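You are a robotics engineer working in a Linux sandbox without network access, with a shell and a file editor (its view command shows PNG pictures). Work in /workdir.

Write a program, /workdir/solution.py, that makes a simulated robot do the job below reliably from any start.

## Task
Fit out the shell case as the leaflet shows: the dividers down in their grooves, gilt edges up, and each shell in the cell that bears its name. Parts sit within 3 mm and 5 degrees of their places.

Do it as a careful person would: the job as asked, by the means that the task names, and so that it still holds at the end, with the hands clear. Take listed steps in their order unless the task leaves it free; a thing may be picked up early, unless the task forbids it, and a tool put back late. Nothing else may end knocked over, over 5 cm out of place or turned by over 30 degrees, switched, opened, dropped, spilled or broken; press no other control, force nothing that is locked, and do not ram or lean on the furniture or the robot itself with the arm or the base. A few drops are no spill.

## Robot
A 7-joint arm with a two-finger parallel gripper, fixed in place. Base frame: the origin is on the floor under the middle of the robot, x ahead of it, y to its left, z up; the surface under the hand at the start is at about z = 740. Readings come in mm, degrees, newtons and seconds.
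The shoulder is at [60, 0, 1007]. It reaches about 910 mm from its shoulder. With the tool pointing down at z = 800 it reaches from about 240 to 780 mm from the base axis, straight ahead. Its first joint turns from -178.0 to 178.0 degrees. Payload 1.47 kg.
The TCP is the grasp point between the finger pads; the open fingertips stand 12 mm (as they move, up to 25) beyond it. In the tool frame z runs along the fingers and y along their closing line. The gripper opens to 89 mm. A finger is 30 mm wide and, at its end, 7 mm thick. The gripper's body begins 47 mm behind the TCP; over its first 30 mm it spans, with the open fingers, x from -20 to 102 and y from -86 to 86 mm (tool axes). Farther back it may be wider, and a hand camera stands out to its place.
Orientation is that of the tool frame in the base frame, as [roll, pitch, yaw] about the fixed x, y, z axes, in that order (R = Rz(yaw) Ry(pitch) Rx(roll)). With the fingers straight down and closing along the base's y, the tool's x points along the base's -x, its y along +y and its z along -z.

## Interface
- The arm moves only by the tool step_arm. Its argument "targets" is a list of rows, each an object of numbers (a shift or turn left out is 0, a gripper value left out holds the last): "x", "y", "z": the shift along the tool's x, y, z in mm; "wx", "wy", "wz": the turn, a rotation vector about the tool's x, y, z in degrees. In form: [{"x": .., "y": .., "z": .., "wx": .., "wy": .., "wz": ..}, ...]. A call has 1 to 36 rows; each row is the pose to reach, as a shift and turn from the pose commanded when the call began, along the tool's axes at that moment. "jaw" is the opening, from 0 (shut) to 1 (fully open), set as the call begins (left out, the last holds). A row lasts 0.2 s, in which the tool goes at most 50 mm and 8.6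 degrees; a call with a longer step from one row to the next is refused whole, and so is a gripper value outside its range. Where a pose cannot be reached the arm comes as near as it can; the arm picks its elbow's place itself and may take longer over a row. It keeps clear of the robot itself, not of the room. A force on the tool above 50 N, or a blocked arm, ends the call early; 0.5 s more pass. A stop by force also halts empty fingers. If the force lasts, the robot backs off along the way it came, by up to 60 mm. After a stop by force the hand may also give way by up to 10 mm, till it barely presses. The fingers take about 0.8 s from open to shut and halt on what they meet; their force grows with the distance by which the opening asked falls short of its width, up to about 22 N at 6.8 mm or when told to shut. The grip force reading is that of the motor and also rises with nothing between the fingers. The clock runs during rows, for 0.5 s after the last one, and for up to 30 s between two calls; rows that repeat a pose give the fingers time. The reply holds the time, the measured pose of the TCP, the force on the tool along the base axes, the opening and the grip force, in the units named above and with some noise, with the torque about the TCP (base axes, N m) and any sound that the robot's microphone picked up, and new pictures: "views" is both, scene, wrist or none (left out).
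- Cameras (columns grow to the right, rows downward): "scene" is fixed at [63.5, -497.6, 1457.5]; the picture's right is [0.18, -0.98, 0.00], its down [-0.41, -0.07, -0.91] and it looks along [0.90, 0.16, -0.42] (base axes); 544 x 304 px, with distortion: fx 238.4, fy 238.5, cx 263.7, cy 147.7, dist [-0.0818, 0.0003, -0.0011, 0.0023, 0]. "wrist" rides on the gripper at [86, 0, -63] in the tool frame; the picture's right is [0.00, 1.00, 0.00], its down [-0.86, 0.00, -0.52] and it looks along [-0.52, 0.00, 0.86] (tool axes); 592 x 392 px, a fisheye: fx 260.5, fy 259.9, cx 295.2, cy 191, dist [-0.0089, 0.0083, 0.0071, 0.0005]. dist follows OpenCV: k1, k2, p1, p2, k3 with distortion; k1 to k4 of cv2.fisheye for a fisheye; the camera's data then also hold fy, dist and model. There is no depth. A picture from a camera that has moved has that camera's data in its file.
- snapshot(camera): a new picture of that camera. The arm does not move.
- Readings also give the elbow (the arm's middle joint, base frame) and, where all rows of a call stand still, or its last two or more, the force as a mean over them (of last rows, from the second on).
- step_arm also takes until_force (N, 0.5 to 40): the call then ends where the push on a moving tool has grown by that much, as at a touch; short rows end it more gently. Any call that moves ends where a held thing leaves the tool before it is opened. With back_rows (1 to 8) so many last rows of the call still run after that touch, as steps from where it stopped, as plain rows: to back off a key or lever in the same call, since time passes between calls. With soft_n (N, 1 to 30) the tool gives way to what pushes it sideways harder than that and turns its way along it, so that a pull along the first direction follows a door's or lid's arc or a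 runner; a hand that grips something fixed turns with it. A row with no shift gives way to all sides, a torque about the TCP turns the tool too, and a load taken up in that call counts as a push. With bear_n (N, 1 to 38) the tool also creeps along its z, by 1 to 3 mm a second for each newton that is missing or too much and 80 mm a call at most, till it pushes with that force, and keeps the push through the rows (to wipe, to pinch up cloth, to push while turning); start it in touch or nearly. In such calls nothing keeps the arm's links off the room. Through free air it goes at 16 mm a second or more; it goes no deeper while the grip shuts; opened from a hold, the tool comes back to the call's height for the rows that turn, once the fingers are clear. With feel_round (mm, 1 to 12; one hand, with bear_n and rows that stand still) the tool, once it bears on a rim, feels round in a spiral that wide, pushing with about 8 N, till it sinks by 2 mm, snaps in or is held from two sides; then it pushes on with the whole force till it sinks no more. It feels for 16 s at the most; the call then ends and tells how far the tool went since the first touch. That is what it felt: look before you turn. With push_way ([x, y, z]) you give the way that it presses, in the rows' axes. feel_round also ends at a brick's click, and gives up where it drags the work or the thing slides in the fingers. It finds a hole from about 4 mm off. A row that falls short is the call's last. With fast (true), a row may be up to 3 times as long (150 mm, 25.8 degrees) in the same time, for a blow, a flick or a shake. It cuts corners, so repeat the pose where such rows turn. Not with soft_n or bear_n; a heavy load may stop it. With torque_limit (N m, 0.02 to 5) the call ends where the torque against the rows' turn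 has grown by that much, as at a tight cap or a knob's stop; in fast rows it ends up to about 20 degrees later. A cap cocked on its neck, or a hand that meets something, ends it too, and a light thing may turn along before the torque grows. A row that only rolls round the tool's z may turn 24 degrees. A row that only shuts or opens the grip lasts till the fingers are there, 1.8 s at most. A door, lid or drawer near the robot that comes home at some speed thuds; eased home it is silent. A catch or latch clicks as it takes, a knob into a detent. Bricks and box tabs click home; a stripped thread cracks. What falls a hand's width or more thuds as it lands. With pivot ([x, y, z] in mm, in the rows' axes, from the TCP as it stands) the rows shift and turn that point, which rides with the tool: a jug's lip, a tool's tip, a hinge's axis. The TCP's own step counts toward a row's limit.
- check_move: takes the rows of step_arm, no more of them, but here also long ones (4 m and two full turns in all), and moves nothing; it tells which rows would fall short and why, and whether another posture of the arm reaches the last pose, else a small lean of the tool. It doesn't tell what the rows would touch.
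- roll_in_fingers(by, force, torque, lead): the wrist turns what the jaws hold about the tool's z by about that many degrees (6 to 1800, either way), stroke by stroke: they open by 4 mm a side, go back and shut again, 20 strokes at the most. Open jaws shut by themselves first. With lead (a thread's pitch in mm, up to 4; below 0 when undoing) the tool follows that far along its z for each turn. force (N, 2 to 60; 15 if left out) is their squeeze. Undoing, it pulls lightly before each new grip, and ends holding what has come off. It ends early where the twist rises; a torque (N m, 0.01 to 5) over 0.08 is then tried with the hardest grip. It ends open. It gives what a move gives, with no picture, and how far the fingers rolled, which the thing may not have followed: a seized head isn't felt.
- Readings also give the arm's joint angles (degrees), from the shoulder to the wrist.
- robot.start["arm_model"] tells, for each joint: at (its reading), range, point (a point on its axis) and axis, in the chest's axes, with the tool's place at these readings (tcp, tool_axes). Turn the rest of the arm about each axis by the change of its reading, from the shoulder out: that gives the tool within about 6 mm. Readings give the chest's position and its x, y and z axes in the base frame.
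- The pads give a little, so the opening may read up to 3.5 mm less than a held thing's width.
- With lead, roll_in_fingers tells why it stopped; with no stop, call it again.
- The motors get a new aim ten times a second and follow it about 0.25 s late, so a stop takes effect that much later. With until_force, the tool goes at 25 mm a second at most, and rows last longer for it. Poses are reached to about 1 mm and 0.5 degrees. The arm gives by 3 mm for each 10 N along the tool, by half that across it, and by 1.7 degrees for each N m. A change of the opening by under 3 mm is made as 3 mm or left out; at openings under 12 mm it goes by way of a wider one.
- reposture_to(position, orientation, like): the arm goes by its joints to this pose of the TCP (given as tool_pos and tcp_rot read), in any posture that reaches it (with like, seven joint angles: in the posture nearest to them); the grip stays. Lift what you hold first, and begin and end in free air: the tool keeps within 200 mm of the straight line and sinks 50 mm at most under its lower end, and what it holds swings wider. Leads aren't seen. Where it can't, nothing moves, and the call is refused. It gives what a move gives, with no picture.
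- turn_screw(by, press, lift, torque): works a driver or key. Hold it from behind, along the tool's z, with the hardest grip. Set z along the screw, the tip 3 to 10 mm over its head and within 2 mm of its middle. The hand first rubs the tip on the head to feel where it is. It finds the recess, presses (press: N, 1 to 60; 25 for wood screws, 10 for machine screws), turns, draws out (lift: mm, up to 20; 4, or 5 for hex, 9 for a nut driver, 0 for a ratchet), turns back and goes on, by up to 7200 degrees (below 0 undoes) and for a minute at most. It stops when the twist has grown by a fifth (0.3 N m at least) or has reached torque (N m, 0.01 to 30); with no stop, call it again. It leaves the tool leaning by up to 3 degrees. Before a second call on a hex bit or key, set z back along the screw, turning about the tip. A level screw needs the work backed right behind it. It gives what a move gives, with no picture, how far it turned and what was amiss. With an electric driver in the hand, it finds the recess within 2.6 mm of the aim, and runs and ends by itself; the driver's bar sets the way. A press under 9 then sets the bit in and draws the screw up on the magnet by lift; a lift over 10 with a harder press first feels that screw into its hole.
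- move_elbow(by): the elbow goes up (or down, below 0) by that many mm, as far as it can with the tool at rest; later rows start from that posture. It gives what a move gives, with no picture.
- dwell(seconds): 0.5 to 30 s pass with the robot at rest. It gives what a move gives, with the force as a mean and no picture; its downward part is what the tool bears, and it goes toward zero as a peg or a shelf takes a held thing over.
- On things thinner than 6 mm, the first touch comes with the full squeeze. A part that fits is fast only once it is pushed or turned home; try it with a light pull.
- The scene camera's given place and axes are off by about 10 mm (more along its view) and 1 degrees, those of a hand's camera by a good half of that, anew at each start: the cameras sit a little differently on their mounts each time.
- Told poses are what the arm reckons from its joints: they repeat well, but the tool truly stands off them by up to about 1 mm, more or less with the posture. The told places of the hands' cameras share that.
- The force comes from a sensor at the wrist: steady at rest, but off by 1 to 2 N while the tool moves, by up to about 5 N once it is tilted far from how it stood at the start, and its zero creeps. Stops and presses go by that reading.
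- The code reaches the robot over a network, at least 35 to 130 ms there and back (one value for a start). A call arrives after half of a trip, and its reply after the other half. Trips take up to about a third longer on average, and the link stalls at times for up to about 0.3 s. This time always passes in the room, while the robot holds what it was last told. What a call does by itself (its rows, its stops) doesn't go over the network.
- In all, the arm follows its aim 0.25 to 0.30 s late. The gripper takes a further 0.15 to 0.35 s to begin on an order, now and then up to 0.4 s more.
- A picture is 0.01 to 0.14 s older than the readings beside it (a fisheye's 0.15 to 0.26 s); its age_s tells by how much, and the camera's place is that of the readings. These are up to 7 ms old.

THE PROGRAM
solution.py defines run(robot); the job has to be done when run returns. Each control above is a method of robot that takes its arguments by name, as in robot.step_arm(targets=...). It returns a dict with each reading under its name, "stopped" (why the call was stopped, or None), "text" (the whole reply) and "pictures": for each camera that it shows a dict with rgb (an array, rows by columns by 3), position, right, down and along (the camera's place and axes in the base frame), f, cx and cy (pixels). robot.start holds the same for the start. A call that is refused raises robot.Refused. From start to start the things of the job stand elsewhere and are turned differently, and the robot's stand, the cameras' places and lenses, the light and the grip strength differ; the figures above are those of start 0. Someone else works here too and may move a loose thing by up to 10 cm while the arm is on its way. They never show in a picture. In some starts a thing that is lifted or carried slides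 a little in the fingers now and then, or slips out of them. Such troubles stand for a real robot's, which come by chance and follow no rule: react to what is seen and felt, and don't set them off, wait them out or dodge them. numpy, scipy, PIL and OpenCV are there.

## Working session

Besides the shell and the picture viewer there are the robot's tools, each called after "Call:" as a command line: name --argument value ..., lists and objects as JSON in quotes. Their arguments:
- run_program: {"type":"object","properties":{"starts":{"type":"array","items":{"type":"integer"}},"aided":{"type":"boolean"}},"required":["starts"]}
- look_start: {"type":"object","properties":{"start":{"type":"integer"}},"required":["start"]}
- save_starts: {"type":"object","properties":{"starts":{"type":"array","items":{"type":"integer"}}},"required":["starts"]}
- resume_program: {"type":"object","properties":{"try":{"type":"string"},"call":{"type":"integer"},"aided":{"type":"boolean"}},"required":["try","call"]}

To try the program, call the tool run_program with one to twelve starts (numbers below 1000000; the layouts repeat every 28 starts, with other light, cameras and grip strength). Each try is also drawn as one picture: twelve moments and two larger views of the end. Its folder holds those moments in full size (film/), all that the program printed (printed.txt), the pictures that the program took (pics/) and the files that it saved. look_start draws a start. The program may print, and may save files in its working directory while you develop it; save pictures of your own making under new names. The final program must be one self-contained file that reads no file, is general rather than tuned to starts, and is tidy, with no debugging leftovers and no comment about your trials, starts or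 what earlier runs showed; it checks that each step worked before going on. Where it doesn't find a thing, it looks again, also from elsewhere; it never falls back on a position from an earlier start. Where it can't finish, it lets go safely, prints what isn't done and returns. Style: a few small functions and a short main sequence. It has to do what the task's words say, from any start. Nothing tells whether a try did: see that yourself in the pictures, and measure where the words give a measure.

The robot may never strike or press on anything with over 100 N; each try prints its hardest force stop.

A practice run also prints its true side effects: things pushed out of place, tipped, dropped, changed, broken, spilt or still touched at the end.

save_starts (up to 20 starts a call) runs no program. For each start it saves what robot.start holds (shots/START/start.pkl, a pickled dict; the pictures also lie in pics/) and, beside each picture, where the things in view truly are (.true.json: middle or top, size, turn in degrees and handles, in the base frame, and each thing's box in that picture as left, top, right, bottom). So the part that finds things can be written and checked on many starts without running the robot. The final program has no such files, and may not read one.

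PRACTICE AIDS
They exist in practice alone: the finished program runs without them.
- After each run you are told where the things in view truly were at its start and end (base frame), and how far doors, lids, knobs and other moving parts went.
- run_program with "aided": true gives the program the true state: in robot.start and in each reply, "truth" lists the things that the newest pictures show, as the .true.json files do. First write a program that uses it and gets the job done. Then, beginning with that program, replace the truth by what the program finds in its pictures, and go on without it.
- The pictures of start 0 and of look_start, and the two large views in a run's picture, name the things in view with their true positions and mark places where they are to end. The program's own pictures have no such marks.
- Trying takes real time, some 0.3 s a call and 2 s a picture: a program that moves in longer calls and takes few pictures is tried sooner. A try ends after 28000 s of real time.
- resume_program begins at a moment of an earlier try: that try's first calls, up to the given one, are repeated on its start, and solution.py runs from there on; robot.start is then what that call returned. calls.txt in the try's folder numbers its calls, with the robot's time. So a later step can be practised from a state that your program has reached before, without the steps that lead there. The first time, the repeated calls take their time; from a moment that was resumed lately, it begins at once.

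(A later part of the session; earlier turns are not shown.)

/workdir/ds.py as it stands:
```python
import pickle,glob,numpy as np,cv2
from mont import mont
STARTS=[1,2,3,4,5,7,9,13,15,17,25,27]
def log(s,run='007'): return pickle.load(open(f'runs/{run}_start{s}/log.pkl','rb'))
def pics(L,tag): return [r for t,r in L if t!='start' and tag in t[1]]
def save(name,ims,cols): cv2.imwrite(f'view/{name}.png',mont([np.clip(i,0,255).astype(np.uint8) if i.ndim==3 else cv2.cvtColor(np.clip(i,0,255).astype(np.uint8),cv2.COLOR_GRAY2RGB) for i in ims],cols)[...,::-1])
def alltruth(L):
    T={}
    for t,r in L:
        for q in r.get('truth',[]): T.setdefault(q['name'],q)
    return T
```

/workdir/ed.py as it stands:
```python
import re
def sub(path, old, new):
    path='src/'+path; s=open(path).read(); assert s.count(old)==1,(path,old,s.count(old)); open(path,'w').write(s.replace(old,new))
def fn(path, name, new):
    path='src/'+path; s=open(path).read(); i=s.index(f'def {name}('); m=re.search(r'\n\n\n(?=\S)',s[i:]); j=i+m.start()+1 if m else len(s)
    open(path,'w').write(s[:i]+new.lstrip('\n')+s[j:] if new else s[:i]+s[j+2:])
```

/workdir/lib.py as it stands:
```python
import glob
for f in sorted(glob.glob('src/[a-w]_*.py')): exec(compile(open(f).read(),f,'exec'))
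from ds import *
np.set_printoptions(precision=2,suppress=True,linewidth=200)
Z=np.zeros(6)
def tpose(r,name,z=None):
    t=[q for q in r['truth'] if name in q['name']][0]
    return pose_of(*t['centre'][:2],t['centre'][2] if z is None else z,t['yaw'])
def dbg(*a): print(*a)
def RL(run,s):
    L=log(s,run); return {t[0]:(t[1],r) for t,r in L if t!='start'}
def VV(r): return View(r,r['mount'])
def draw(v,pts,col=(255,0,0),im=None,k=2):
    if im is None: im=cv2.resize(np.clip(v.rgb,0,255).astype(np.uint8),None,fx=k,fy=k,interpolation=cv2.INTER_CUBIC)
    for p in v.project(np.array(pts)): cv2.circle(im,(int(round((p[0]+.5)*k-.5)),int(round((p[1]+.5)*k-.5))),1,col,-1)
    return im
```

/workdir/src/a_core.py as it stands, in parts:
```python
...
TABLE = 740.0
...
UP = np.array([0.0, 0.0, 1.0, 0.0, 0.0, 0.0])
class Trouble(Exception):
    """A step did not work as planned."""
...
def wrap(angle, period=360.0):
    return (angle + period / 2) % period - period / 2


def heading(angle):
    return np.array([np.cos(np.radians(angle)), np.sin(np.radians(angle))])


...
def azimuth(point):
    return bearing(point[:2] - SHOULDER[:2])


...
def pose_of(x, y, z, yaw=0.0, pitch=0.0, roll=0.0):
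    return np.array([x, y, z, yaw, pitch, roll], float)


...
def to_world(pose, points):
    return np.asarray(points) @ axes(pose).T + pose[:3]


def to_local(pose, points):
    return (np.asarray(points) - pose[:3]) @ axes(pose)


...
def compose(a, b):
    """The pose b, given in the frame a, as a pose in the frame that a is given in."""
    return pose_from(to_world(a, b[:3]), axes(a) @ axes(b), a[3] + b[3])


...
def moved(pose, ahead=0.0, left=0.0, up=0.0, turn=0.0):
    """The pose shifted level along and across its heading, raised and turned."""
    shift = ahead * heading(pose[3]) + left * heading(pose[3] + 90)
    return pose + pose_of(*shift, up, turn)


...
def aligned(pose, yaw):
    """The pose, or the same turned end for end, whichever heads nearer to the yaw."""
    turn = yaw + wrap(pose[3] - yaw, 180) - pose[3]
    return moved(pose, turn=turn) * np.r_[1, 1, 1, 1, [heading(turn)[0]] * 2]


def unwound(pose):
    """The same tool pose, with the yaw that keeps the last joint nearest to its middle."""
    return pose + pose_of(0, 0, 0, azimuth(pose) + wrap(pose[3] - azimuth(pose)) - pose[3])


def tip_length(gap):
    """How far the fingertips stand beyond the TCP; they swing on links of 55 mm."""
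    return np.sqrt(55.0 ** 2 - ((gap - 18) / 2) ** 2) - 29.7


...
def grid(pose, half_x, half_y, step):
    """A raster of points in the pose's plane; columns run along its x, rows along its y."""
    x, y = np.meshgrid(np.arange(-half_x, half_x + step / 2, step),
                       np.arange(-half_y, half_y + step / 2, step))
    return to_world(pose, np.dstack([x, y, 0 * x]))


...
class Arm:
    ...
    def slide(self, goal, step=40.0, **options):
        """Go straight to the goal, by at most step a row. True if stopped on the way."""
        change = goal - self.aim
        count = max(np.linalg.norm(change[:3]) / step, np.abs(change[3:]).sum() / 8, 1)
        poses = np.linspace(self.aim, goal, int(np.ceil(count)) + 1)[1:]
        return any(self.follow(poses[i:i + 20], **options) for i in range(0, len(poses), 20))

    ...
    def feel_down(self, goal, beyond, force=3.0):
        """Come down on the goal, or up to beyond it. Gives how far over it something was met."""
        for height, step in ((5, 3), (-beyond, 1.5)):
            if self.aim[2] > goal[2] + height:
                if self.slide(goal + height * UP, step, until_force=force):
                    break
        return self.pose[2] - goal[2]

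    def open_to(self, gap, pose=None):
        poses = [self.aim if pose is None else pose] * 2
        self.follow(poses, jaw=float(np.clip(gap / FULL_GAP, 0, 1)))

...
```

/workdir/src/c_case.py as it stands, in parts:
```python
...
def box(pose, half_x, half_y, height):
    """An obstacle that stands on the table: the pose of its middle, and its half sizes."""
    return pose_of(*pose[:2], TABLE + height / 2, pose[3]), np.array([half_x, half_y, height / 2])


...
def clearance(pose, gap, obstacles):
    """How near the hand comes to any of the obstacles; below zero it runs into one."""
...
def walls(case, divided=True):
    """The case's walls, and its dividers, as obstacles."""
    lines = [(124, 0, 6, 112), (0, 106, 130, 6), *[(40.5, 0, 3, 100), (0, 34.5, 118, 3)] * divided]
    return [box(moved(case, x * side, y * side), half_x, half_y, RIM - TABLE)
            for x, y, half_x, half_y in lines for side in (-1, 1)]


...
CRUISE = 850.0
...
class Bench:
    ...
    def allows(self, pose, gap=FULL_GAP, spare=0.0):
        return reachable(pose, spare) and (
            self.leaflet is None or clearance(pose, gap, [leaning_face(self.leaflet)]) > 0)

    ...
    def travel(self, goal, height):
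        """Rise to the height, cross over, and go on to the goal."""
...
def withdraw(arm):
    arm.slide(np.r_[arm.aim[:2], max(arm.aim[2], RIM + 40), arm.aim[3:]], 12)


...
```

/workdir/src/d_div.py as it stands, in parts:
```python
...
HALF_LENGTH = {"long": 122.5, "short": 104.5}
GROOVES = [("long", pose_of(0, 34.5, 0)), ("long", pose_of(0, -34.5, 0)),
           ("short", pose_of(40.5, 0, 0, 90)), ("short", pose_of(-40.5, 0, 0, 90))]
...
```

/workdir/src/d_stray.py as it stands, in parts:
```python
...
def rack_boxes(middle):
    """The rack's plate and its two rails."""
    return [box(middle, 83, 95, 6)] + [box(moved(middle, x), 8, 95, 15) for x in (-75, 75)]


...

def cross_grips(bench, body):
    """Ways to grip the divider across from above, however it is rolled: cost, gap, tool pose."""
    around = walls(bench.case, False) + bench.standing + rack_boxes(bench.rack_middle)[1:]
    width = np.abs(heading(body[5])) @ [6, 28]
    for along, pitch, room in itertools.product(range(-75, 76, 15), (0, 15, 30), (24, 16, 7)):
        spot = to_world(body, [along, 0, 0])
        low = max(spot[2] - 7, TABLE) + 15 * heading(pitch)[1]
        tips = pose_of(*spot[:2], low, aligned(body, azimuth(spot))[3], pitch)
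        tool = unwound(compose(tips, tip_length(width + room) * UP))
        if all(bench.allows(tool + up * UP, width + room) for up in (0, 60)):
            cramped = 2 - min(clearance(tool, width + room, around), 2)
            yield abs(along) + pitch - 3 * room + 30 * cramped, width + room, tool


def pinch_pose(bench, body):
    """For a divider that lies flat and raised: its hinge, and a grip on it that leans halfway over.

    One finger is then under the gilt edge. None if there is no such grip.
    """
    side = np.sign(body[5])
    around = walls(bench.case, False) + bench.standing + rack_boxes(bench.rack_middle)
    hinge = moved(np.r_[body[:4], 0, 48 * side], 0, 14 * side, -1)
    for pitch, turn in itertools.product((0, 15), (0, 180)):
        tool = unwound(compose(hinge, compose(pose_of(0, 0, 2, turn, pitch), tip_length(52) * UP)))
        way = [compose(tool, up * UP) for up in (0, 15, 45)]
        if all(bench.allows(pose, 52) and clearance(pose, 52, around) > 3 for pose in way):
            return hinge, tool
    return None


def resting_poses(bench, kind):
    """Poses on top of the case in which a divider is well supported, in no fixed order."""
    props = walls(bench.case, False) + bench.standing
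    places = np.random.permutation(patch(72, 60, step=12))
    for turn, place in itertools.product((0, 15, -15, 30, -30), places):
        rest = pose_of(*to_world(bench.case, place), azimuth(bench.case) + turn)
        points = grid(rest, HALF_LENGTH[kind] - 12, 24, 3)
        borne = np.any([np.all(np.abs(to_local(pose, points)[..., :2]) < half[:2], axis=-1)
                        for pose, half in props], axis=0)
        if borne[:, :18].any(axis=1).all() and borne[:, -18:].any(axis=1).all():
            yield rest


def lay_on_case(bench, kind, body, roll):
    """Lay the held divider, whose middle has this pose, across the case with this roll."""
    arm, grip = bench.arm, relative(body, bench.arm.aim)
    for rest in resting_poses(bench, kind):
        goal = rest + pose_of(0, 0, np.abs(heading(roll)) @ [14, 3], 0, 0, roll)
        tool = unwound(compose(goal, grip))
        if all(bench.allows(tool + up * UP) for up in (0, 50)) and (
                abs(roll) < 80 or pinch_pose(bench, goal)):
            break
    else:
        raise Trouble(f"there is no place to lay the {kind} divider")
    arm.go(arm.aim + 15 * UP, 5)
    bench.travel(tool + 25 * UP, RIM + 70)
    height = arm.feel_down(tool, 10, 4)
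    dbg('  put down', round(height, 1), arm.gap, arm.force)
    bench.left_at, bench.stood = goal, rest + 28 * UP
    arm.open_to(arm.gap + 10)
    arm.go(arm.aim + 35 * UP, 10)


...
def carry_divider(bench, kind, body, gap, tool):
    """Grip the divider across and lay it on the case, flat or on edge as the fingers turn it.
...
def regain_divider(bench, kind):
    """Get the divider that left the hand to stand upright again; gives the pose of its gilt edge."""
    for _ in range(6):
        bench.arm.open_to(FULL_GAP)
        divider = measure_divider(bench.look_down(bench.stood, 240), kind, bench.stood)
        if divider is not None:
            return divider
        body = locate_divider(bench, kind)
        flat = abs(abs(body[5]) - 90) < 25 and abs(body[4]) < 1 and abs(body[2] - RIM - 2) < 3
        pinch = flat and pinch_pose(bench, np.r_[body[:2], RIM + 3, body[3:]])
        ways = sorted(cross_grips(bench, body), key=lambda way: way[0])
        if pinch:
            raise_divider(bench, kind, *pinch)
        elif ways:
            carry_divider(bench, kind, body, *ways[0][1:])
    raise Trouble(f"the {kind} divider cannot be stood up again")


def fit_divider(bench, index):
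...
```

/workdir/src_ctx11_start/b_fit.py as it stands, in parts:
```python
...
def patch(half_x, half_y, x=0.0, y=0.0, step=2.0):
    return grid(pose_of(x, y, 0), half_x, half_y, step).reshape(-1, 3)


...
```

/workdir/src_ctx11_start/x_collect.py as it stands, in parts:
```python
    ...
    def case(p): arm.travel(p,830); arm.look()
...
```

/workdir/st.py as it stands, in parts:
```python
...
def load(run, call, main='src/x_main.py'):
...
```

Call:
run_program --starts '[11,2,5,7,9,22]' --aided true

```text
start 11: the program ran to its end; ended at 940 s after 547 calls; force stops 0; side effects: none; picture: runs/044_start11/film.png
truly, at the start (base frame, mm): shell case middle [552.0, 139.0, 757.0], turned -89.0 degrees; long divider middle [538.0, 483.0, 760.0], turned -12.0 degrees; long divider middle [528.0, 436.0, 760.0], turned -12.0 degrees; short divider middle [519.0, 389.0, 760.0], turned -12.0 degrees; short divider middle [509.0, 342.0, 760.0], turned -12.0 degrees; small scallop shell middle [403.0, -186.0, 747.0], turned -81.0 degrees; small whelk shell middle [744.0, 248.0, 753.0], turned -128.0 degrees; small cockle shell middle [724.0, 37.0, 750.0], turned -146.0 degrees; small cowrie shell middle [517.0, -72.0, 750.0], turned 28.0 degrees; small red starfish middle [623.0, -137.0, 747.0], turned -140.0 degrees; small moon snail shell middle [593.0, -254.0, 750.0], turned 92.0 degrees; small turret shell middle [739.0, -38.0, 749.0], turned 13.0 degrees; small urchin shell middle [744.0, -134.0, 751.0], turned 132.0 degrees; small olive shell middle [375.0, 177.0, 750.0], turned 15.0 degrees; divider block middle [523.0, 413.0, 747.0], turned -12.0 degrees
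truly, at the end (base frame, mm): shell case middle [551.0, 140.0, 757.0], turned -89.0 degrees; long divider middle [585.0, 140.0, 760.0], turned 91.0 degrees; long divider middle [499.0, 167.0, 793.0], turned 16.0 degrees; short divider middle [553.0, 179.0, 771.0], turned 23.0 degrees; short divider middle [510.0, 350.0, 760.0], turned -14.0 degrees; small scallop shell middle [403.0, -186.0, 747.0], turned -81.0 degrees; small whelk shell middle [744.0, 248.0, 753.0], turned -128.0 degrees; small cockle shell middle [724.0, 37.0, 750.0], turned -146.0 degrees; small cowrie shell middle [517.0, -72.0, 750.0], turned 28.0 degrees; small red starfish middle [623.0, -137.0, 747.0], turned -140.0 degrees; small moon snail shell middle [593.0, -254.0, 750.0], turned 92.0 degrees; small turret shell middle [739.0, -38.0, 749.0], turned 13.0 degrees; small urchin shell middle [744.0, -134.0, 751.0], turned 132.0 degrees; small olive shell middle [375.0, 177.0, 750.0], turned 15.0 degrees; divider block middle [527.0, 420.0, 747.0], turned -14.0 degrees; shell case leaflet middle [896.0, 168.0, 873.0], turned -88.0 degrees
FAILED the long divider is no longer where it was

start 2: the program ran to its end; ended at 310 s after 175 calls; force stops 0; side effects: none; picture: runs/044_start2/film.png
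truly, at the start (base frame, mm): shell case middle [625.0, 142.0, 757.0], turned -170.0 degrees; long divider middle [548.0, 547.0, 760.0], turned 18.0 degrees; long divider middle [562.0, 501.0, 760.0], turned 18.0 degrees; short divider middle [577.0, 455.0, 760.0], turned 18.0 degrees; short divider middle [592.0, 410.0, 760.0], turned 18.0 degrees; small scallop shell middle [311.0, 7.0, 747.0], turned -125.0 degrees; small whelk shell middle [485.0, -270.0, 753.0], turned 30.0 degrees; small cockle shell middle [538.0, -41.0, 750.0], turned 31.0 degrees; small cowrie shell middle [351.0, 102.0, 750.0], turned 43.0 degrees; small red starfish middle [699.0, -137.0, 747.0], turned 157.0 degrees; small moon snail shell middle [717.0, -44.0, 750.0], turned -50.0 degrees; small turret shell middle [571.0, -154.0, 749.0], turned 20.0 degrees; small urchin shell middle [377.0, -206.0, 751.0], turned -112.0 degrees; small olive shell middle [422.0, 161.0, 750.0], turned 124.0 degrees
truly, at the end (base frame, mm): shell case middle [625.0, 141.0, 757.0], turned -170.0 degrees; long divider middle [608.0, 239.0, 777.0], turned 13.0 degrees; long divider middle [562.0, 501.0, 760.0], turned 18.0 degrees; short divider middle [577.0, 455.0, 760.0], turned 18.0 degrees; short divider middle [592.0, 410.0, 760.0], turned 18.0 degrees; small scallop shell middle [311.0, 7.0, 747.0], turned -125.0 degrees; small whelk shell middle [485.0, -270.0, 753.0], turned 30.0 degrees; small cockle shell middle [538.0, -41.0, 750.0], turned 31.0 degrees; small cowrie shell middle [351.0, 102.0, 750.0], turned 43.0 degrees; small red starfish middle [699.0, -137.0, 747.0], turned 157.0 degrees; small moon snail shell middle [717.0, -44.0, 750.0], turned -50.0 degrees; small turret shell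 middle [571.0, -154.0, 749.0], turned 20.0 degrees; small urchin shell middle [377.0, -206.0, 751.0], turned -112.0 degrees; small olive shell middle [422.0, 161.0, 750.0], turned 124.0 degrees; divider block middle [570.0, 478.0, 747.0], turned 18.0 degrees; shell case leaflet middle [909.0, 211.0, 873.0], turned -88.0 degrees
FAILED there is no place to lay the long divider

start 5: the program ran to its end; ended at 806 s after 477 calls; force stops 0; side effects: none; picture: runs/044_start5/film.png
truly, at the start (base frame, mm): shell case middle [495.0, 272.0, 757.0], turned -180.0 degrees; long divider middle [440.0, 593.0, 760.0], turned -3.0 degrees; long divider middle [437.0, 545.0, 760.0], turned -3.0 degrees; short divider middle [435.0, 498.0, 760.0], turned -3.0 degrees; short divider middle [432.0, 450.0, 760.0], turned -3.0 degrees; small scallop shell middle [470.0, -87.0, 747.0], turned -52.0 degrees; small whelk shell middle [678.0, 197.0, 753.0], turned -118.0 degrees; small cockle shell middle [643.0, 48.0, 750.0], turned 84.0 degrees; small cowrie shell middle [383.0, 10.0, 750.0], turned -73.0 degrees; small red starfish middle [750.0, -18.0, 747.0], turned 170.0 degrees; small moon snail shell middle [555.0, 23.0, 750.0], turned 80.0 degrees; small turret shell middle [703.0, 98.0, 749.0], turned 86.0 degrees; small urchin shell middle [566.0, -166.0, 751.0], turned 41.0 degrees; small olive shell middle [441.0, 87.0, 750.0], turned -111.0 degrees; divider block middle [436.0, 522.0, 747.0], turned -3.0 degrees; shell case leaflet middle [888.0, 267.0, 873.0], turned -90.0 degrees
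truly, at the end (base frame, mm): shell case middle [495.0, 272.0, 757.0], turned -180.0 degrees; long divider middle [495.0, 237.0, 760.0], turned -180.0 degrees; long divider middle [495.0, 306.0, 760.0], turned -180.0 degrees; short divider middle [465.0, 303.0, 777.0], turned 77.0 degrees; short divider middle [434.0, 454.0, 760.0], turned 0.0 degrees; small scallop shell middle [470.0, -87.0, 747.0], turned -52.0 degrees; small whelk shell middle [678.0, 197.0, 753.0], turned -118.0 degrees; small cockle shell middle [643.0, 48.0, 750.0], turned 84.0 degrees; small cowrie shell middle [383.0, 10.0, 750.0], turned -73.0 degrees; small red starfish middle [750.0, -18.0, 747.0], turned 170.0 degrees; small moon snail shell middle [555.0, 23.0, 750.0], turned 80.0 degrees; small turret shell middle [703.0, 98.0, 749.0], turned 86.0 degrees; small urchin shell middle [566.0, -166.0, 751.0], turned 41.0 degrees; small olive shell middle [441.0, 87.0, 750.0], turned -111.0 degrees; divider block middle [434.0, 525.0, 747.0], turned 0.0 degrees; shell case leaflet middle [888.0, 267.0, 873.0], turned -90.0 degrees
FAILED there is no place to lay the short divider

start 7: the program ran to its end; ended at 452 s after 273 calls; force stops 0; side effects: none; picture: runs/044_start7/film.png
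truly, at the start (base frame, mm): shell case middle [605.0, 0.0, 757.0], turned -90.0 degrees; long divider middle [553.0, 331.0, 760.0], turned 8.0 degrees; long divider middle [560.0, 283.0, 760.0], turned 8.0 degrees; short divider middle [567.0, 236.0, 760.0], turned 8.0 degrees; short divider middle [574.0, 188.0, 760.0], turned 8.0 degrees; small scallop shell middle [830.0, -319.0, 747.0], turned -6.0 degrees; small whelk shell middle [630.0, -299.0, 753.0], turned 5.0 degrees; small cockle shell middle [795.0, -186.0, 750.0], turned 119.0 degrees; small cowrie shell middle [399.0, -282.0, 750.0], turned -137.0 degrees; small red starfish middle [679.0, -204.0, 747.0], turned 78.0 degrees; small moon snail shell middle [759.0, -388.0, 750.0], turned -11.0 degrees; small turret shell middle [425.0, -83.0, 749.0], turned -41.0 degrees; small urchin shell middle [562.0, -360.0, 751.0], turned -156.0 degrees; small olive shell middle [772.0, -87.0, 750.0], turned -34.0 degrees
truly, at the end (base frame, mm): shell case middle [605.0, 0.0, 757.0], turned -90.0 degrees; long divider middle [639.0, 0.0, 760.0], turned 90.0 degrees; long divider middle [557.0, -41.0, 782.0], turned 1.0 degrees; short divider middle [567.0, 235.0, 760.0], turned 8.0 degrees; short divider middle [574.0, 188.0, 760.0], turned 8.0 degrees; small scallop shell middle [830.0, -319.0, 747.0], turned -6.0 degrees; small whelk shell middle [630.0, -299.0, 753.0], turned 5.0 degrees; small cockle shell middle [795.0, -186.0, 750.0], turned 119.0 degrees; small cowrie shell middle [399.0, -282.0, 750.0], turned -137.0 degrees; small red starfish middle [679.0, -204.0, 747.0], turned 78.0 degrees; small moon snail shell middle [759.0, -388.0, 750.0], turned -11.0 degrees; small turret shell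 middle [425.0, -83.0, 749.0], turned -41.0 degrees; small urchin shell middle [562.0, -360.0, 751.0], turned -156.0 degrees; small olive shell middle [772.0, -87.0, 750.0], turned -34.0 degrees; divider block middle [563.0, 259.0, 747.0], turned 8.0 degrees; shell case leaflet middle [955.0, -54.0, 873.0], turned -91.0 degrees
FAILED the long divider is no longer where it was

start 9: the program ran to its end; ended at 822 s after 459 calls; force stops 0; side effects: none; picture: runs/044_start9/film.png
truly, at the start (base frame, mm): shell case middle [541.0, 297.0, 757.0], turned -97.0 degrees; long divider middle [505.0, 659.0, 760.0], turned 4.0 degrees; long divider middle [508.0, 611.0, 760.0], turned 4.0 degrees; short divider middle [511.0, 563.0, 760.0], turned 4.0 degrees; short divider middle [515.0, 515.0, 760.0], turned 4.0 degrees; small scallop shell middle [728.0, 305.0, 747.0], turned -166.0 degrees; small whelk shell middle [326.0, -125.0, 753.0], turned 5.0 degrees; small cockle shell middle [536.0, -38.0, 750.0], turned 157.0 degrees; small cowrie shell middle [721.0, -121.0, 750.0], turned 121.0 degrees; small red starfish middle [455.0, 8.0, 747.0], turned -106.0 degrees; small moon snail shell middle [727.0, 146.0, 750.0], turned 61.0 degrees; small turret shell middle [713.0, 41.0, 749.0], turned 101.0 degrees; small urchin shell middle [553.0, 105.0, 751.0], turned 61.0 degrees; small olive shell middle [622.0, -92.0, 750.0], turned 27.0 degrees
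truly, at the end (base frame, mm): shell case middle [541.0, 297.0, 757.0], turned -97.0 degrees; long divider middle [575.0, 292.0, 760.0], turned 83.0 degrees; long divider middle [507.0, 300.0, 760.0], turned 83.0 degrees; short divider middle [520.0, 460.0, 743.0], turned -8.0 degrees; short divider middle [515.0, 515.0, 760.0], turned 4.0 degrees; small scallop shell middle [728.0, 305.0, 747.0], turned -166.0 degrees; small whelk shell middle [326.0, -125.0, 753.0], turned 5.0 degrees; small cockle shell middle [536.0, -38.0, 750.0], turned 157.0 degrees; small cowrie shell middle [721.0, -121.0, 750.0], turned 121.0 degrees; small red starfish middle [455.0, 8.0, 747.0], turned -106.0 degrees; small moon snail shell middle [727.0, 146.0, 750.0], turned 61.0 degrees; small turret shell middle [713.0, 41.0, 749.0], turned 101.0 degrees; small urchin shell middle [553.0, 105.0, 751.0], turned 61.0 degrees; small olive shell middle [622.0, -92.0, 750.0], turned 27.0 degrees; divider block middle [510.0, 587.0, 747.0], turned 4.0 degrees; shell case leaflet middle [909.0, 312.0, 873.0], turned -89.0 degrees
FAILED the fingers came down on something by the short divider

start 22: the program ran to its end; ended at 337 s after 193 calls; force stops 0; side effects: none; picture: runs/044_start22/film.png
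truly, at the start (base frame, mm): shell case middle [474.0, 49.0, 757.0], turned -175.0 degrees; long divider middle [657.0, 387.0, 760.0], turned -8.0 degrees; long divider middle [651.0, 339.0, 760.0], turned -8.0 degrees; short divider middle [644.0, 292.0, 760.0], turned -8.0 degrees; short divider middle [637.0, 244.0, 760.0], turned -8.0 degrees; small scallop shell middle [717.0, -127.0, 747.0], turned -114.0 degrees; small whelk shell middle [719.0, -356.0, 753.0], turned -85.0 degrees; small cockle shell middle [539.0, -398.0, 750.0], turned 59.0 degrees; small cowrie shell middle [634.0, -147.0, 750.0], turned -94.0 degrees; small red starfish middle [776.0, -247.0, 747.0], turned 103.0 degrees; small moon snail shell middle [548.0, -141.0, 750.0], turned -107.0 degrees; small turret shell middle [556.0, -288.0, 749.0], turned 78.0 degrees; small urchin shell middle [668.0, 75.0, 751.0], turned 140.0 degrees; small olive shell middle [399.0, -257.0, 750.0], turned 159.0 degrees
truly, at the end (base frame, mm): shell case middle [474.0, 49.0, 757.0], turned -175.0 degrees; long divider middle [513.0, 88.0, 777.0], turned 3.0 degrees; long divider middle [651.0, 339.0, 760.0], turned -8.0 degrees; short divider middle [644.0, 292.0, 760.0], turned -8.0 degrees; short divider middle [637.0, 244.0, 760.0], turned -8.0 degrees; small scallop shell middle [717.0, -127.0, 747.0], turned -114.0 degrees; small whelk shell middle [719.0, -356.0, 753.0], turned -85.0 degrees; small cowrie shell middle [634.0, -147.0, 750.0], turned -94.0 degrees; small red starfish middle [776.0, -247.0, 747.0], turned 103.0 degrees; small moon snail shell middle [548.0, -141.0, 750.0], turned -107.0 degrees; small urchin shell middle [668.0, 75.0, 751.0], turned 140.0 degrees; small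 olive shell middle [399.0, -257.0, 750.0], turned 159.0 degrees; divider block middle [647.0, 315.0, 747.0], turned -8.0 degrees; shell case leaflet middle [898.0, 157.0, 873.0], turned -91.0 degrees
FAILED there is no place to lay the long divider
```

```bash
cd /workdir && for s in 11 2 5 7 9 22; do echo == $s; grep -v "TILT\|held \|lower ()\|pressed\|TROUBLE dropped" runs/044_start$s/dbg.txt | cut -c1-120; done
```

```text
== 11
64 DROPPED long 0.76
94   stray 6.16 [ 584.8  231.3  769.9   58.4    7.6 -109.3]
94    true [584.0, 230.0, 771.0] 58.0 96 [746.0, 797.0] err [ 1.5  0.  -1.1] 0.4
99   across -0.0 52 [ 0.2 -0.5 -0.2]
101   got 28.1 [ 0.3 -0.7 -0.2]
106 LOST 164.6 carry_divider>lay_on_case>feel_down [540.1  76.  805.6  15.7  -7.7  -0.2] gap 0.0
106   put down 13.2 0.0 [-0.1 -0.5  0.3]
133   stray 8.86 [551.9  80.5 776.6  15.3  -0.5  75.9]
133    true [551.0, 80.0, 777.0] 15.0 90 [774.0, 780.0] err [ 1.   0.2 -0.4] 0.3
138   across -0.4 53 [-0.1 -0.5 -0.2]
140   got 28.1 [ 0.1 -0.5 -0.3]
146   put down -0.6 28.1 [ 0.2 -0.3  0.3]
173   stray 8.62 [550.9 139.  776.3  16.1  -0.1  75.2]
173    true [550.0, 138.0, 777.0] 16.0 90 [774.0, 780.0] err [ 1.1  0.7 -0.7] 0.1
181   pinched 5.9 [-0.1 -1.1  1.2]
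186   put down 7.8 5.9 [ 0.  -0.4  0.6]
208   push 10.0
221 SEATED 0
247 DROPPED long 0.15
277   stray 2.7 [527.5 409.7 755.7 165.7  -0.2 -92.7]
277    true [528.0, 410.0, 758.0] -14.0 90 [755.0, 761.0] err [-0.4 -0.4 -2.3] -0.3
283   across -0.8 52 [-0.4 -0.4 -0.1]
285   got 34.0 [-0.3 -0.7  0.6]
290   put down 7.0 33.7 [-0.4 -0.3  0.7]
317   stray 11.45 [501.1 188.8 781.   16.1  -0.2  61.6]
317    true [501.0, 188.0, 777.0] 16.0 90 [774.0, 780.0] err [0.3 0.7 4. ] 0.1
323   across -0.2 51 [-0.2 -0.2 -0.2]
325   got 34.0 [-0.2 -0.2  0.1]
331   put down 4.2 34.0 [-0.5 -0.3  0.2]
355   stray 11.59 [514.  213.2 781.   16.   -0.1  61.3]
355    true [513.0, 212.0, 777.0] 16.0 90 [774.0, 780.0] err [1.3 0.9 4. ] 0.0
361   across -0.6 51 [-0.1 -0.2 -0.6]
363   got 34.0 [-0.3 -0.3 -0.3]
369   put down 4.1 34.0 [-0.8 -0.4 -0.3]
396   stray 11.84 [549.2 141.4 780.8  16.1  -0.3  60.6]
396    true [549.0, 141.0, 777.0] 16.0 90 [774.0, 780.0] err [0.3 0.3 3.8] 0.1
401   across -0.6 51 [-0.4 -0.1 -0.4]
403   got 34.0 [ 0.1 -2.6 -0.4]
408   put down 8.3 34.0 [-0.6 -0.3  0.7]
432   stray 10.94 [501.1 213.6 776.8  16.3   0.1  73.6]
432    true [500.0, 213.0, 777.0] 16.0 90 [774.0, 780.0] err [ 1.2  0.2 -0.2] 0.3
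440   pinched 25.5 [-0.2 -1.3  0.1]
446   put down 0.7 25.5 [-0.5 -0.7  0.6]
473   stray 12.13 [505.2 214.7 779.8  16.1   0.4 -51.6]
473    true [496.0, 228.0, 777.0] 16.0 90 [774.0, 780.0] err [  5.2 -15.3   2.8] 0.1
479   across 6.8 50 [ 0.2 -1.   1.3]
481   got 5.9 [ 0.1 -0.7  4.1]
487   put down -5.3 5.9 [ 0.1 -0.5  0.3]
489 TROUBLE the long divider cannot be stood up again
515   stray 10.05 [496.9 230.6 777.1  16.5   0.   78.9]
515    true [497.0, 230.0, 777.0] 16.0 90 [774.0, 780.0] err [0.1 0.6 0.1] 0.5
523   pinched 5.9 [ 0.1 -0.6  2.8]
528   put down 15.5 5.9 [ 0.1 -0.2  0.6]
536 TROUBLE the long divider is no longer where it was
546 TROUBLE the long divider is no longer where it was
== 2
63 DROPPED long 0.76
89   stray 8.77 [610.4 223.  777.3  12.8  -0.   88.3]
89    true [612.0, 222.0, 777.0] 13.0 90 [774.0, 780.0] err [-1.3  1.3  0.3] -0.2
97   pinched 6.0 [-1.1  1.2  2.1]
97 TROUBLE there is no place to lay the long divider
128   stray 7.76 [ 610.2  237.7  775.6   13.1   -1.5 -101. ]
128    true [608.0, 236.0, 777.0] 13.0 90 [774.0, 780.0] err [ 2.5  1.1 -1.4] 0.1
134   across 0.7 53 [-0.3  0.  -0.3]
136   got 27.5 [-1.3  2.7  0.5]
136 TROUBLE there is no place to lay the long divider
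164   stray 8.01 [ 607.6  239.   774.7   12.7   -0.5 -103. ]
164    true [608.0, 238.0, 777.0] 13.0 90 [774.0, 780.0] err [-0.2  1.1 -2.3] -0.3
170   across -0.5 53 [-0.1 -0.1 -0.8]
172   got 28.1 [ 0.  -0.1 -0.8]
172 TROUBLE there is no place to lay the long divider
== 5
63 DROPPED long 0.21
91   stray 1.97 [456.9 510.  775.5  33.7   0.4  74.5]
91    true [459.0, 511.0, 777.0] 34.0 90 [774.0, 780.0] err [-2.3  0.3 -1.5] -0.3
97   across -0.0 53 [ 0.   0.1 -0.1]
99   got 28.1 [ 0.9 -0.8  0.6]
105   put down -1.0 27.7 [-0.5 -0.2  1.2]
132   stray 8.08 [436.2 310.9 776.1  47.3  -0.   77.6]
132    true [436.0, 310.0, 777.0] 47.0 90 [774.0, 780.0] err [ 0.9  0.5 -0.9] 0.3
140   pinched 5.9 [ 1.1 -0.7  0. ]
145   put down 8.1 5.9 [ 0.  -0.1  0.7]
166   push 15.3
179 SEATED 0
205 DROPPED long 0.68
238   stray 13.31 [479.6 343.5 763.7 173.9   7.  -81.6]
238    true [479.0, 343.0, 764.0] -6.0 89 [746.0, 782.0] err [ 0.6  0.6 -0.3] -0.1
244   across 0.5 36 [-0.3 -0.2  0.1]
246   got 28.1 [-0.2 -0.1  0.3]
252   put down 3.1 28.1 [-1.  -0.3  0.6]
276   stray 10.61 [445.7 308.3 776.6  47.1  -0.3  76.7]
276    true [446.0, 308.0, 777.0] 47.0 90 [774.0, 780.0] err [ 0.   0.4 -0.4] 0.1
285   pinched 5.9 [ 1.2 -0.9  0.2]
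291   put down 8.4 5.9 [-0.3  0.2  0.2]
327 SEATED 1
357 DROPPED short 0.82
390   stray 8.35 [466.  301.7 776.8  76.8   0.   76.9]
390    true [467.0, 302.0, 777.0] 77.0 90 [774.0, 780.0] err [-0.5  1.  -0.2] -0.2
395   across -0.1 53 [-0.2 -0.1  0.2]
397   got 28.1 [-0.2 -0.1  0.2]
397 TROUBLE there is no place to lay the short divider
427   stray 8.31 [465.5 302.3 777.2  76.8  -0.1  78.4]
427    true [466.0, 302.0, 777.0] 77.0 90 [774.0, 780.0] err [0.2 0.5 0.2] -0.2
432   across -0.2 53 [-0.5 -0.1  0.4]
434   got 28.1 [-0.4  0.   0.4]
434 TROUBLE there is no place to lay the short divider
467   stray 8.29 [465.  302.7 777.   76.7  -0.1  77.7]
467    true [466.0, 302.0, 777.0] 77.0 90 [774.0, 780.0] err [ 0.4  1.1 -0. ] -0.3
472   across -0.4 53 [-0.6  0.1  0.4]
474   got 28.1 [-0.6  0.1  0.3]
474 TROUBLE there is no place to lay the short divider
== 7
62 DROPPED long 0.84
90   stray 10.9 [622.7  50.9 776.8 105.5   8.5   1.5]
90    true [624.0, 50.0, 778.0] -74.0 9 [746.0, 809.0] err [-1.2 -1.  -1.2] -0.5
96   across -0.2 31 [-0.2 -0.1  0.1]
98   got 6.1 [-0.1  0.   0.2]
103   put down 17.0 6.1 [-0.6 -0.3  1.7]
136 SEATED 0
161 DROPPED long 0.68
189   stray 8.77 [550.4  79.3 766.  115.9   8.6 104.3]
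189    true [551.0, 79.0, 770.0] -65.0 94 [746.0, 794.0] err [-0.6 -0.4 -4. ] 0.9
195   across -0.7 53 [-0.3  0.1 -0.2]
197   got 28.1 [-0.2 -0.1  0.2]
203   put down -3.5 28.1 [-0.4 -0.1  1.2]
230   stray 10.99 [605.6  -0.5 776.4  -0.3  -0.   79.5]
230    true [605.0, 0.0, 777.0] 0.0 90 [774.0, 780.0] err [ 0.6 -0.5 -0.6] -0.3
238   pinched 6.1 [0.  0.7 1.9]
243   put down 8.2 6.1 [0.4 0.1 1.2]
252 TROUBLE the long divider is no longer where it was
262 TROUBLE the long divider is no longer where it was
272 TROUBLE the long divider is no longer where it was
== 9
58 DROPPED long 0.69
86   stray 3.54 [ 565.   406.5  772.3   58.9   13.4 -113. ]
86    true [565.0, 408.0, 776.0] 58.0 95 [746.0, 805.0] err [-1.3 -0.8 -3.7] 0.9
91   across 0.1 52 [ 0.2 -0.2  0.1]
93   got 28.1 [-0.1 -0.2  0.1]
99   put down -2.6 28.1 [0.4 0.2 0.6]
126   stray 8.65 [568.5 221.2 777.5  31.9  -0.8  80.4]
126    true [568.0, 221.0, 777.0] 32.0 90 [774.0, 780.0] err [ 0.5 -0.1  0.5] -0.1
131   across -0.5 53 [ 0.1 -0.5  0.2]
133   got 28.1 [ 0.  -0.4  0.1]
139   put down 0.2 28.1 [ 0.  -0.6  0.2]
163   stray 8.88 [513.  372.8 776.2  31.7  -0.1  79.9]
163    true [513.0, 372.0, 777.0] 32.0 90 [774.0, 780.0] err [ 0.5  0.6 -0.8] -0.3
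171   pinched 5.9 [0.5 0.7 0.8]
176   put down 8.8 5.9 [ 0.3 -0.3  0.5]
210 SEATED 0
232 DROPPED long 0.64
263   stray 9.79 [518.5 411.7 778.5  53.   -0.3  83.7]
263    true [520.0, 412.0, 777.0] 53.0 90 [774.0, 780.0] err [-1.1  1.1  1.5] -0.0
268   across -0.4 52 [ 0.3 -0.1 -0.1]
270   got 28.1 [ 0.3 -0.2 -0.1]
276   put down 2.0 28.1 [0.2 0.  0.3]
298   stray 10.87 [500.4 362.7 776.6  31.8  -0.2  79.4]
298    true [500.0, 362.0, 777.0] 32.0 90 [774.0, 780.0] err [ 0.7  0.4 -0.4] -0.2
306   pinched 5.9 [ 0.3  0.5 -0.2]
311   put down 8.6 5.9 [ 0.  -0.3  0.5]
349 SEATED 1
369 DROPPED short 0.31
395   stray 10.89 [518.9 459.8 742.8 172.2  -0.5 102.7]
395    true [520.0, 460.0, 743.0] -8.0 90 [740.0, 746.0] err [-1.  -0.3 -0.2] 0.2
400   across 24.3 36 [ 0.  -0.4  0.5]
400 TROUBLE the fingers came down on something by the short divider
424   stray 11.56 [519.1 459.6 742.9 172.1  -0.5 105.2]
424    true [520.0, 460.0, 743.0] -8.0 90 [740.0, 746.0] err [-0.8 -0.5 -0.1] 0.1
429   across 24.4 36 [-0.2 -0.4  0.8]
429 TROUBLE the fingers came down on something by the short divider
453   stray 11.56 [519.2 459.7 743.4 172.1  -0.3 105.8]
453    true [520.0, 460.0, 743.0] -8.0 90 [740.0, 746.0] err [-0.8 -0.4  0.4] 0.1
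458   across 24.2 36 [-0.1 -0.8  1.1]
458 TROUBLE the fingers came down on something by the short divider
== 22
73 DROPPED long 0.78
101   stray 13.81 [513.2  88.9 776.1   2.9   8.2   3.5]
101    true [513.0, 88.0, 777.0] 3.0 8 [746.0, 808.0] err [ 0.2  0.9 -0.9] -0.1
106   across -0.3 32 [-0.2  0.9 -0.1]
108   got 6.1 [-0.5  0.7 -0.1]
108 TROUBLE there is no place to lay the long divider
141   stray 14.17 [514.4  88.4 776.1   3.    8.2   0.6]
141    true [513.0, 89.0, 777.0] 3.0 8 [746.0, 808.0] err [ 1.3 -0.7 -0.9] 0.0
147   across 0.3 30 [0.  0.2 0.5]
149   got 6.1 [-0.3  0.5  0.4]
149 TROUBLE there is no place to lay the long divider
182   stray 13.92 [514.6  88.5 776.2   3.1   8.2   0.6]
182    true [513.0, 89.0, 777.0] 3.0 8 [746.0, 808.0] err [ 1.6 -0.6 -0.8] 0.1
188   across -0.2 30 [-0.1  0.6  0.4]
190   got 6.1 [0.  0.7 0.2]
190 TROUBLE there is no place to lay the long divider
```

```bash
cd /workdir && python - <<'E'
from ed import *
fn('d_stray.py','cross_grips','''
def cross_grips(bench, body):
    """Ways to grip the divider across from above, however it is rolled: cost, gap, tool pose."""
    around = walls(bench.case, False) + bench.standing + rack_boxes(bench.rack_middle)[1:]
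    width = np.abs(heading(body[5])) @ [6, 28]
    for along, pitch, room in itertools.product(range(-90, 91, 15), (0, 15, 30), (24, 16, 8)):
        spot = to_world(body, [along, 0, 0])
        low = max(spot[2] - 7, TABLE) + 15 * heading(pitch)[1]
        tips = pose_of(*spot[:2], low, aligned(body, azimuth(spot))[3], pitch)
        tool = unwound(compose(tips, tip_length(width + room) * UP))
        free = min(clearance(tool, gap, around) for gap in (width, width + room))
        if free > 0.5 and all(bench.allows(tool + up * UP, width + room) for up in (0, 60)):
            yield abs(along) + pitch - 3 * room - 15 * min(free, 4), width + room, tool


def shove_divider(bench, kind, body):
    """Push the divider out of a narrow place along its length, with the shut fingers."""
    arm, line = bench.arm, aligned(body, azimuth(body))
    for pitch, side in itertools.product((0, 20, 40), (1, -1)):
        end = to_world(line, [side * (HALF_LENGTH[kind] + 25), 0, 0])
        tips = pose_of(*end[:2], max(end[2] - 3, TABLE + 1.5) + 15 * heading(pitch)[1], line[3], pitch)
        start = unwound(compose(tips, tip_length(0) * UP))
        if all(bench.allows(moved(start, way, 0, up), 0) for way in (0, -100 * side) for up in (0, 50)):
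            arm.open_to(0)
            bench.travel(start + 45 * UP, CRUISE)
            if arm.feel_down(start, 0) < 3:
                arm.slide(moved(arm.aim, -100 * side), 5, until_force=6)
                dbg('  shoved', side, pitch, arm.pose - start, arm.force)
                arm.slide(moved(arm.aim, 3 * side))
                bench.left_at = moved(line, -90 * side)
                return withdraw(arm)
            withdraw(arm)
    raise Trouble(f"there is no way to take hold of the {kind} divider")
''')
sub('d_stray.py','def pinch_pose(bench, body):','def pinch_pose(bench, body, spare=0):')
sub('d_stray.py','bench.allows(pose, 52) and clearance(pose, 52, around) > 3 for pose in way','bench.allows(pose, 52, spare) and clearance(pose, 52, around) > 2 + spare for pose in way')
sub('d_stray.py','pinch_pose(bench, goal))','pinch_pose(bench, goal, 3))')
fn('d_stray.py','resting_poses','''
def resting_poses(bench, kind):
    """Poses on top of the case in which a divider is well supported and askew to all grooves."""
    props = walls(bench.case, False) + bench.standing
    yaws = [bench.case[3] + turn for turn in range(0, 360, 15) if turn % 90]
    yaws.sort(key=lambda yaw: abs(wrap(yaw - azimuth(bench.case))))
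    for yaw, place in itertools.product(yaws[:10], np.random.permutation(patch(96, 84, step=12))):
        rest = pose_of(*to_world(bench.case, place), yaw)
        points = grid(rest, HALF_LENGTH[kind] - 12, 24, 3)
        borne = np.any([np.all(np.abs(to_local(pose, points)[..., :2]) < half[:2], axis=-1)
                        for pose, half in props], axis=0)
        if borne[:, :22].any(axis=1).all() and borne[:, -22:].any(axis=1).all():
            yield rest
''')
sub('d_stray.py','''        ways = sorted(cross_grips(bench, body), key=lambda way: way[0])
''','''        ways = sorted(cross_grips(bench, body), key=lambda way: way[0] + np.random.uniform(0, 30))
''')
sub('d_stray.py','''            carry_divider(bench, kind, body, *ways[0][1:])
''','''            carry_divider(bench, kind, body, *ways[0][1:])
        else:
            shove_divider(bench, kind, body)
''')
E
cat > t2.py <<'E'
from lib import *
import json,glob,time
class B(Bench):
    def __init__(s): pass
for s in range(28):
    ds=glob.glob(f'runs/*_start{s}/states.pkl')+glob.glob(f'runs/*_start{s+308}/states.pkl')+glob.glob(f'runs/*_start{s+280}/states.pkl')
    st=[v for d in ds for v in pickle.load(open(d,'rb')).values() if v.get('case') and v.get('leaflet') and v.get('rack_middle')]
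    b=B(); b.case=np.array(st[-1]['case']); b.leaflet=np.array(st[-1]['leaflet']); b.rack_middle=np.array(st[-1]['rack_middle'])
    out=[]; t0=time.time()
    for i,(kind,g) in enumerate(GROOVES):
        b.standing=[box(compose(b.case,p),HALF_LENGTH[n],3,34) for n,p in GROOVES[:i]]
        o=[]
        for roll in (90,-90):
            r=next((r for r in resting_poses(b,kind) if pinch_pose(b,r+pose_of(0,0,3,0,0,roll),3)),None)
            o.append(None if r is None else round(wrap(r[3]-azimuth(b.case))))
        out.append(o)
    print(s,b.case[[0,1,3]].round(),out,round(time.time()-t0))
E
python t2.py
```

```text
0 [447. 205.  93.] [[5, 5], [5, 5], [-10, -10], [-10, -10]] 3
1 [568. 158. 173.] [[20, 20], [20, 20], [50, None], [80, None]] 14
2 [625. 143. 190.] [[41, 41], [41, 41], [None, None], [None, None]] 15
3 [389.  75.  94.] [[6, 6], [6, 6], [6, 6], [6, -24]] 2
4 [594. 304. 268.] [[-1, -1], [-1, -1], [-16, -46], [-16, -46]] 7
5 [494. 273. 180.] [[13, 13], [13, 13], [43, None], [73, None]] 13
6 [595. 209. 271.] [[-5, -5], [-5, -5], [-5, -5], [-5, -5]] 1
7 [605.  -1. 270.] [[-15, -15], [-15, -15], [15, -15], [15, -15]] 2
8 [428. 341. 270.] [[3, 3], [3, 3], [-27, -27], [-27, -27]] 5
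9 [542. 297. 263.] [[6, 6], [6, 6], [-24, -24], [-24, -54]] 7
10 [554. 250. 270.] [[3, 3], [3, 3], [-12, -12], [-12, -12]] 3
11 [551. 139. 271.] [[0, 0], [0, 0], [0, 0], [0, 0]] 0
12 [515. 120. 259.] [[4, 4], [4, 4], [-11, -11], [-11, -11]] 3
13 [463. 261. 179.] [[11, 11], [11, 11], [41, 41], [41, None]] 10
14 [545. 154. 266.] [[-7, -7], [-7, -7], [-7, -7], [-7, -7]] 0
15 [566.  -1. 276.] [[-9, -9], [-9, -9], [-9, -9], [21, -9]] 2
16 [604. 150. 270.] [[-1, -1], [-1, -1], [-1, -1], [-1, -1]] 0
17 [556. 145. 271.] [[0, 0], [0, 0], [0, 0], [0, 0]] 1
18 [548. 256. 268.] [[0, 0], [0, 0], [-15, -15], [-15, -15]] 4
19 [553. 200. 270.] [[-7, -7], [-7, -7], [-7, -7], [-7, -7]] 0
20 [574. 300. 263.] [[-7, -7], [-7, -7], [-22, -52], [-22, -52]] 7
21 [547. 321. 175.] [[6, 6], [6, 6], [66, 36], [None, 36]] 9
22 [473.  49. 185.] [[43, 43], [43, 43], [73, -77], [73, -77]] 13
23 [608. 140. 272.] [[2, 2], [2, 2], [2, 2], [2, 2]] 0
24 [602. 221.   2.] [[25, 25], [25, 25], [None, None], [None, None]] 14
25 [508. 200. 271.] [[7, 7], [7, 7], [-8, -8], [-8, -8]] 3
26 [558. 245.  90.] [[4, 4], [4, 4], [-11, -11], [-11, -11]] 3
27 [627.   5. 271.] [[-14, -14], [-14, -14], [16, -14], [16, -14]] 3
```

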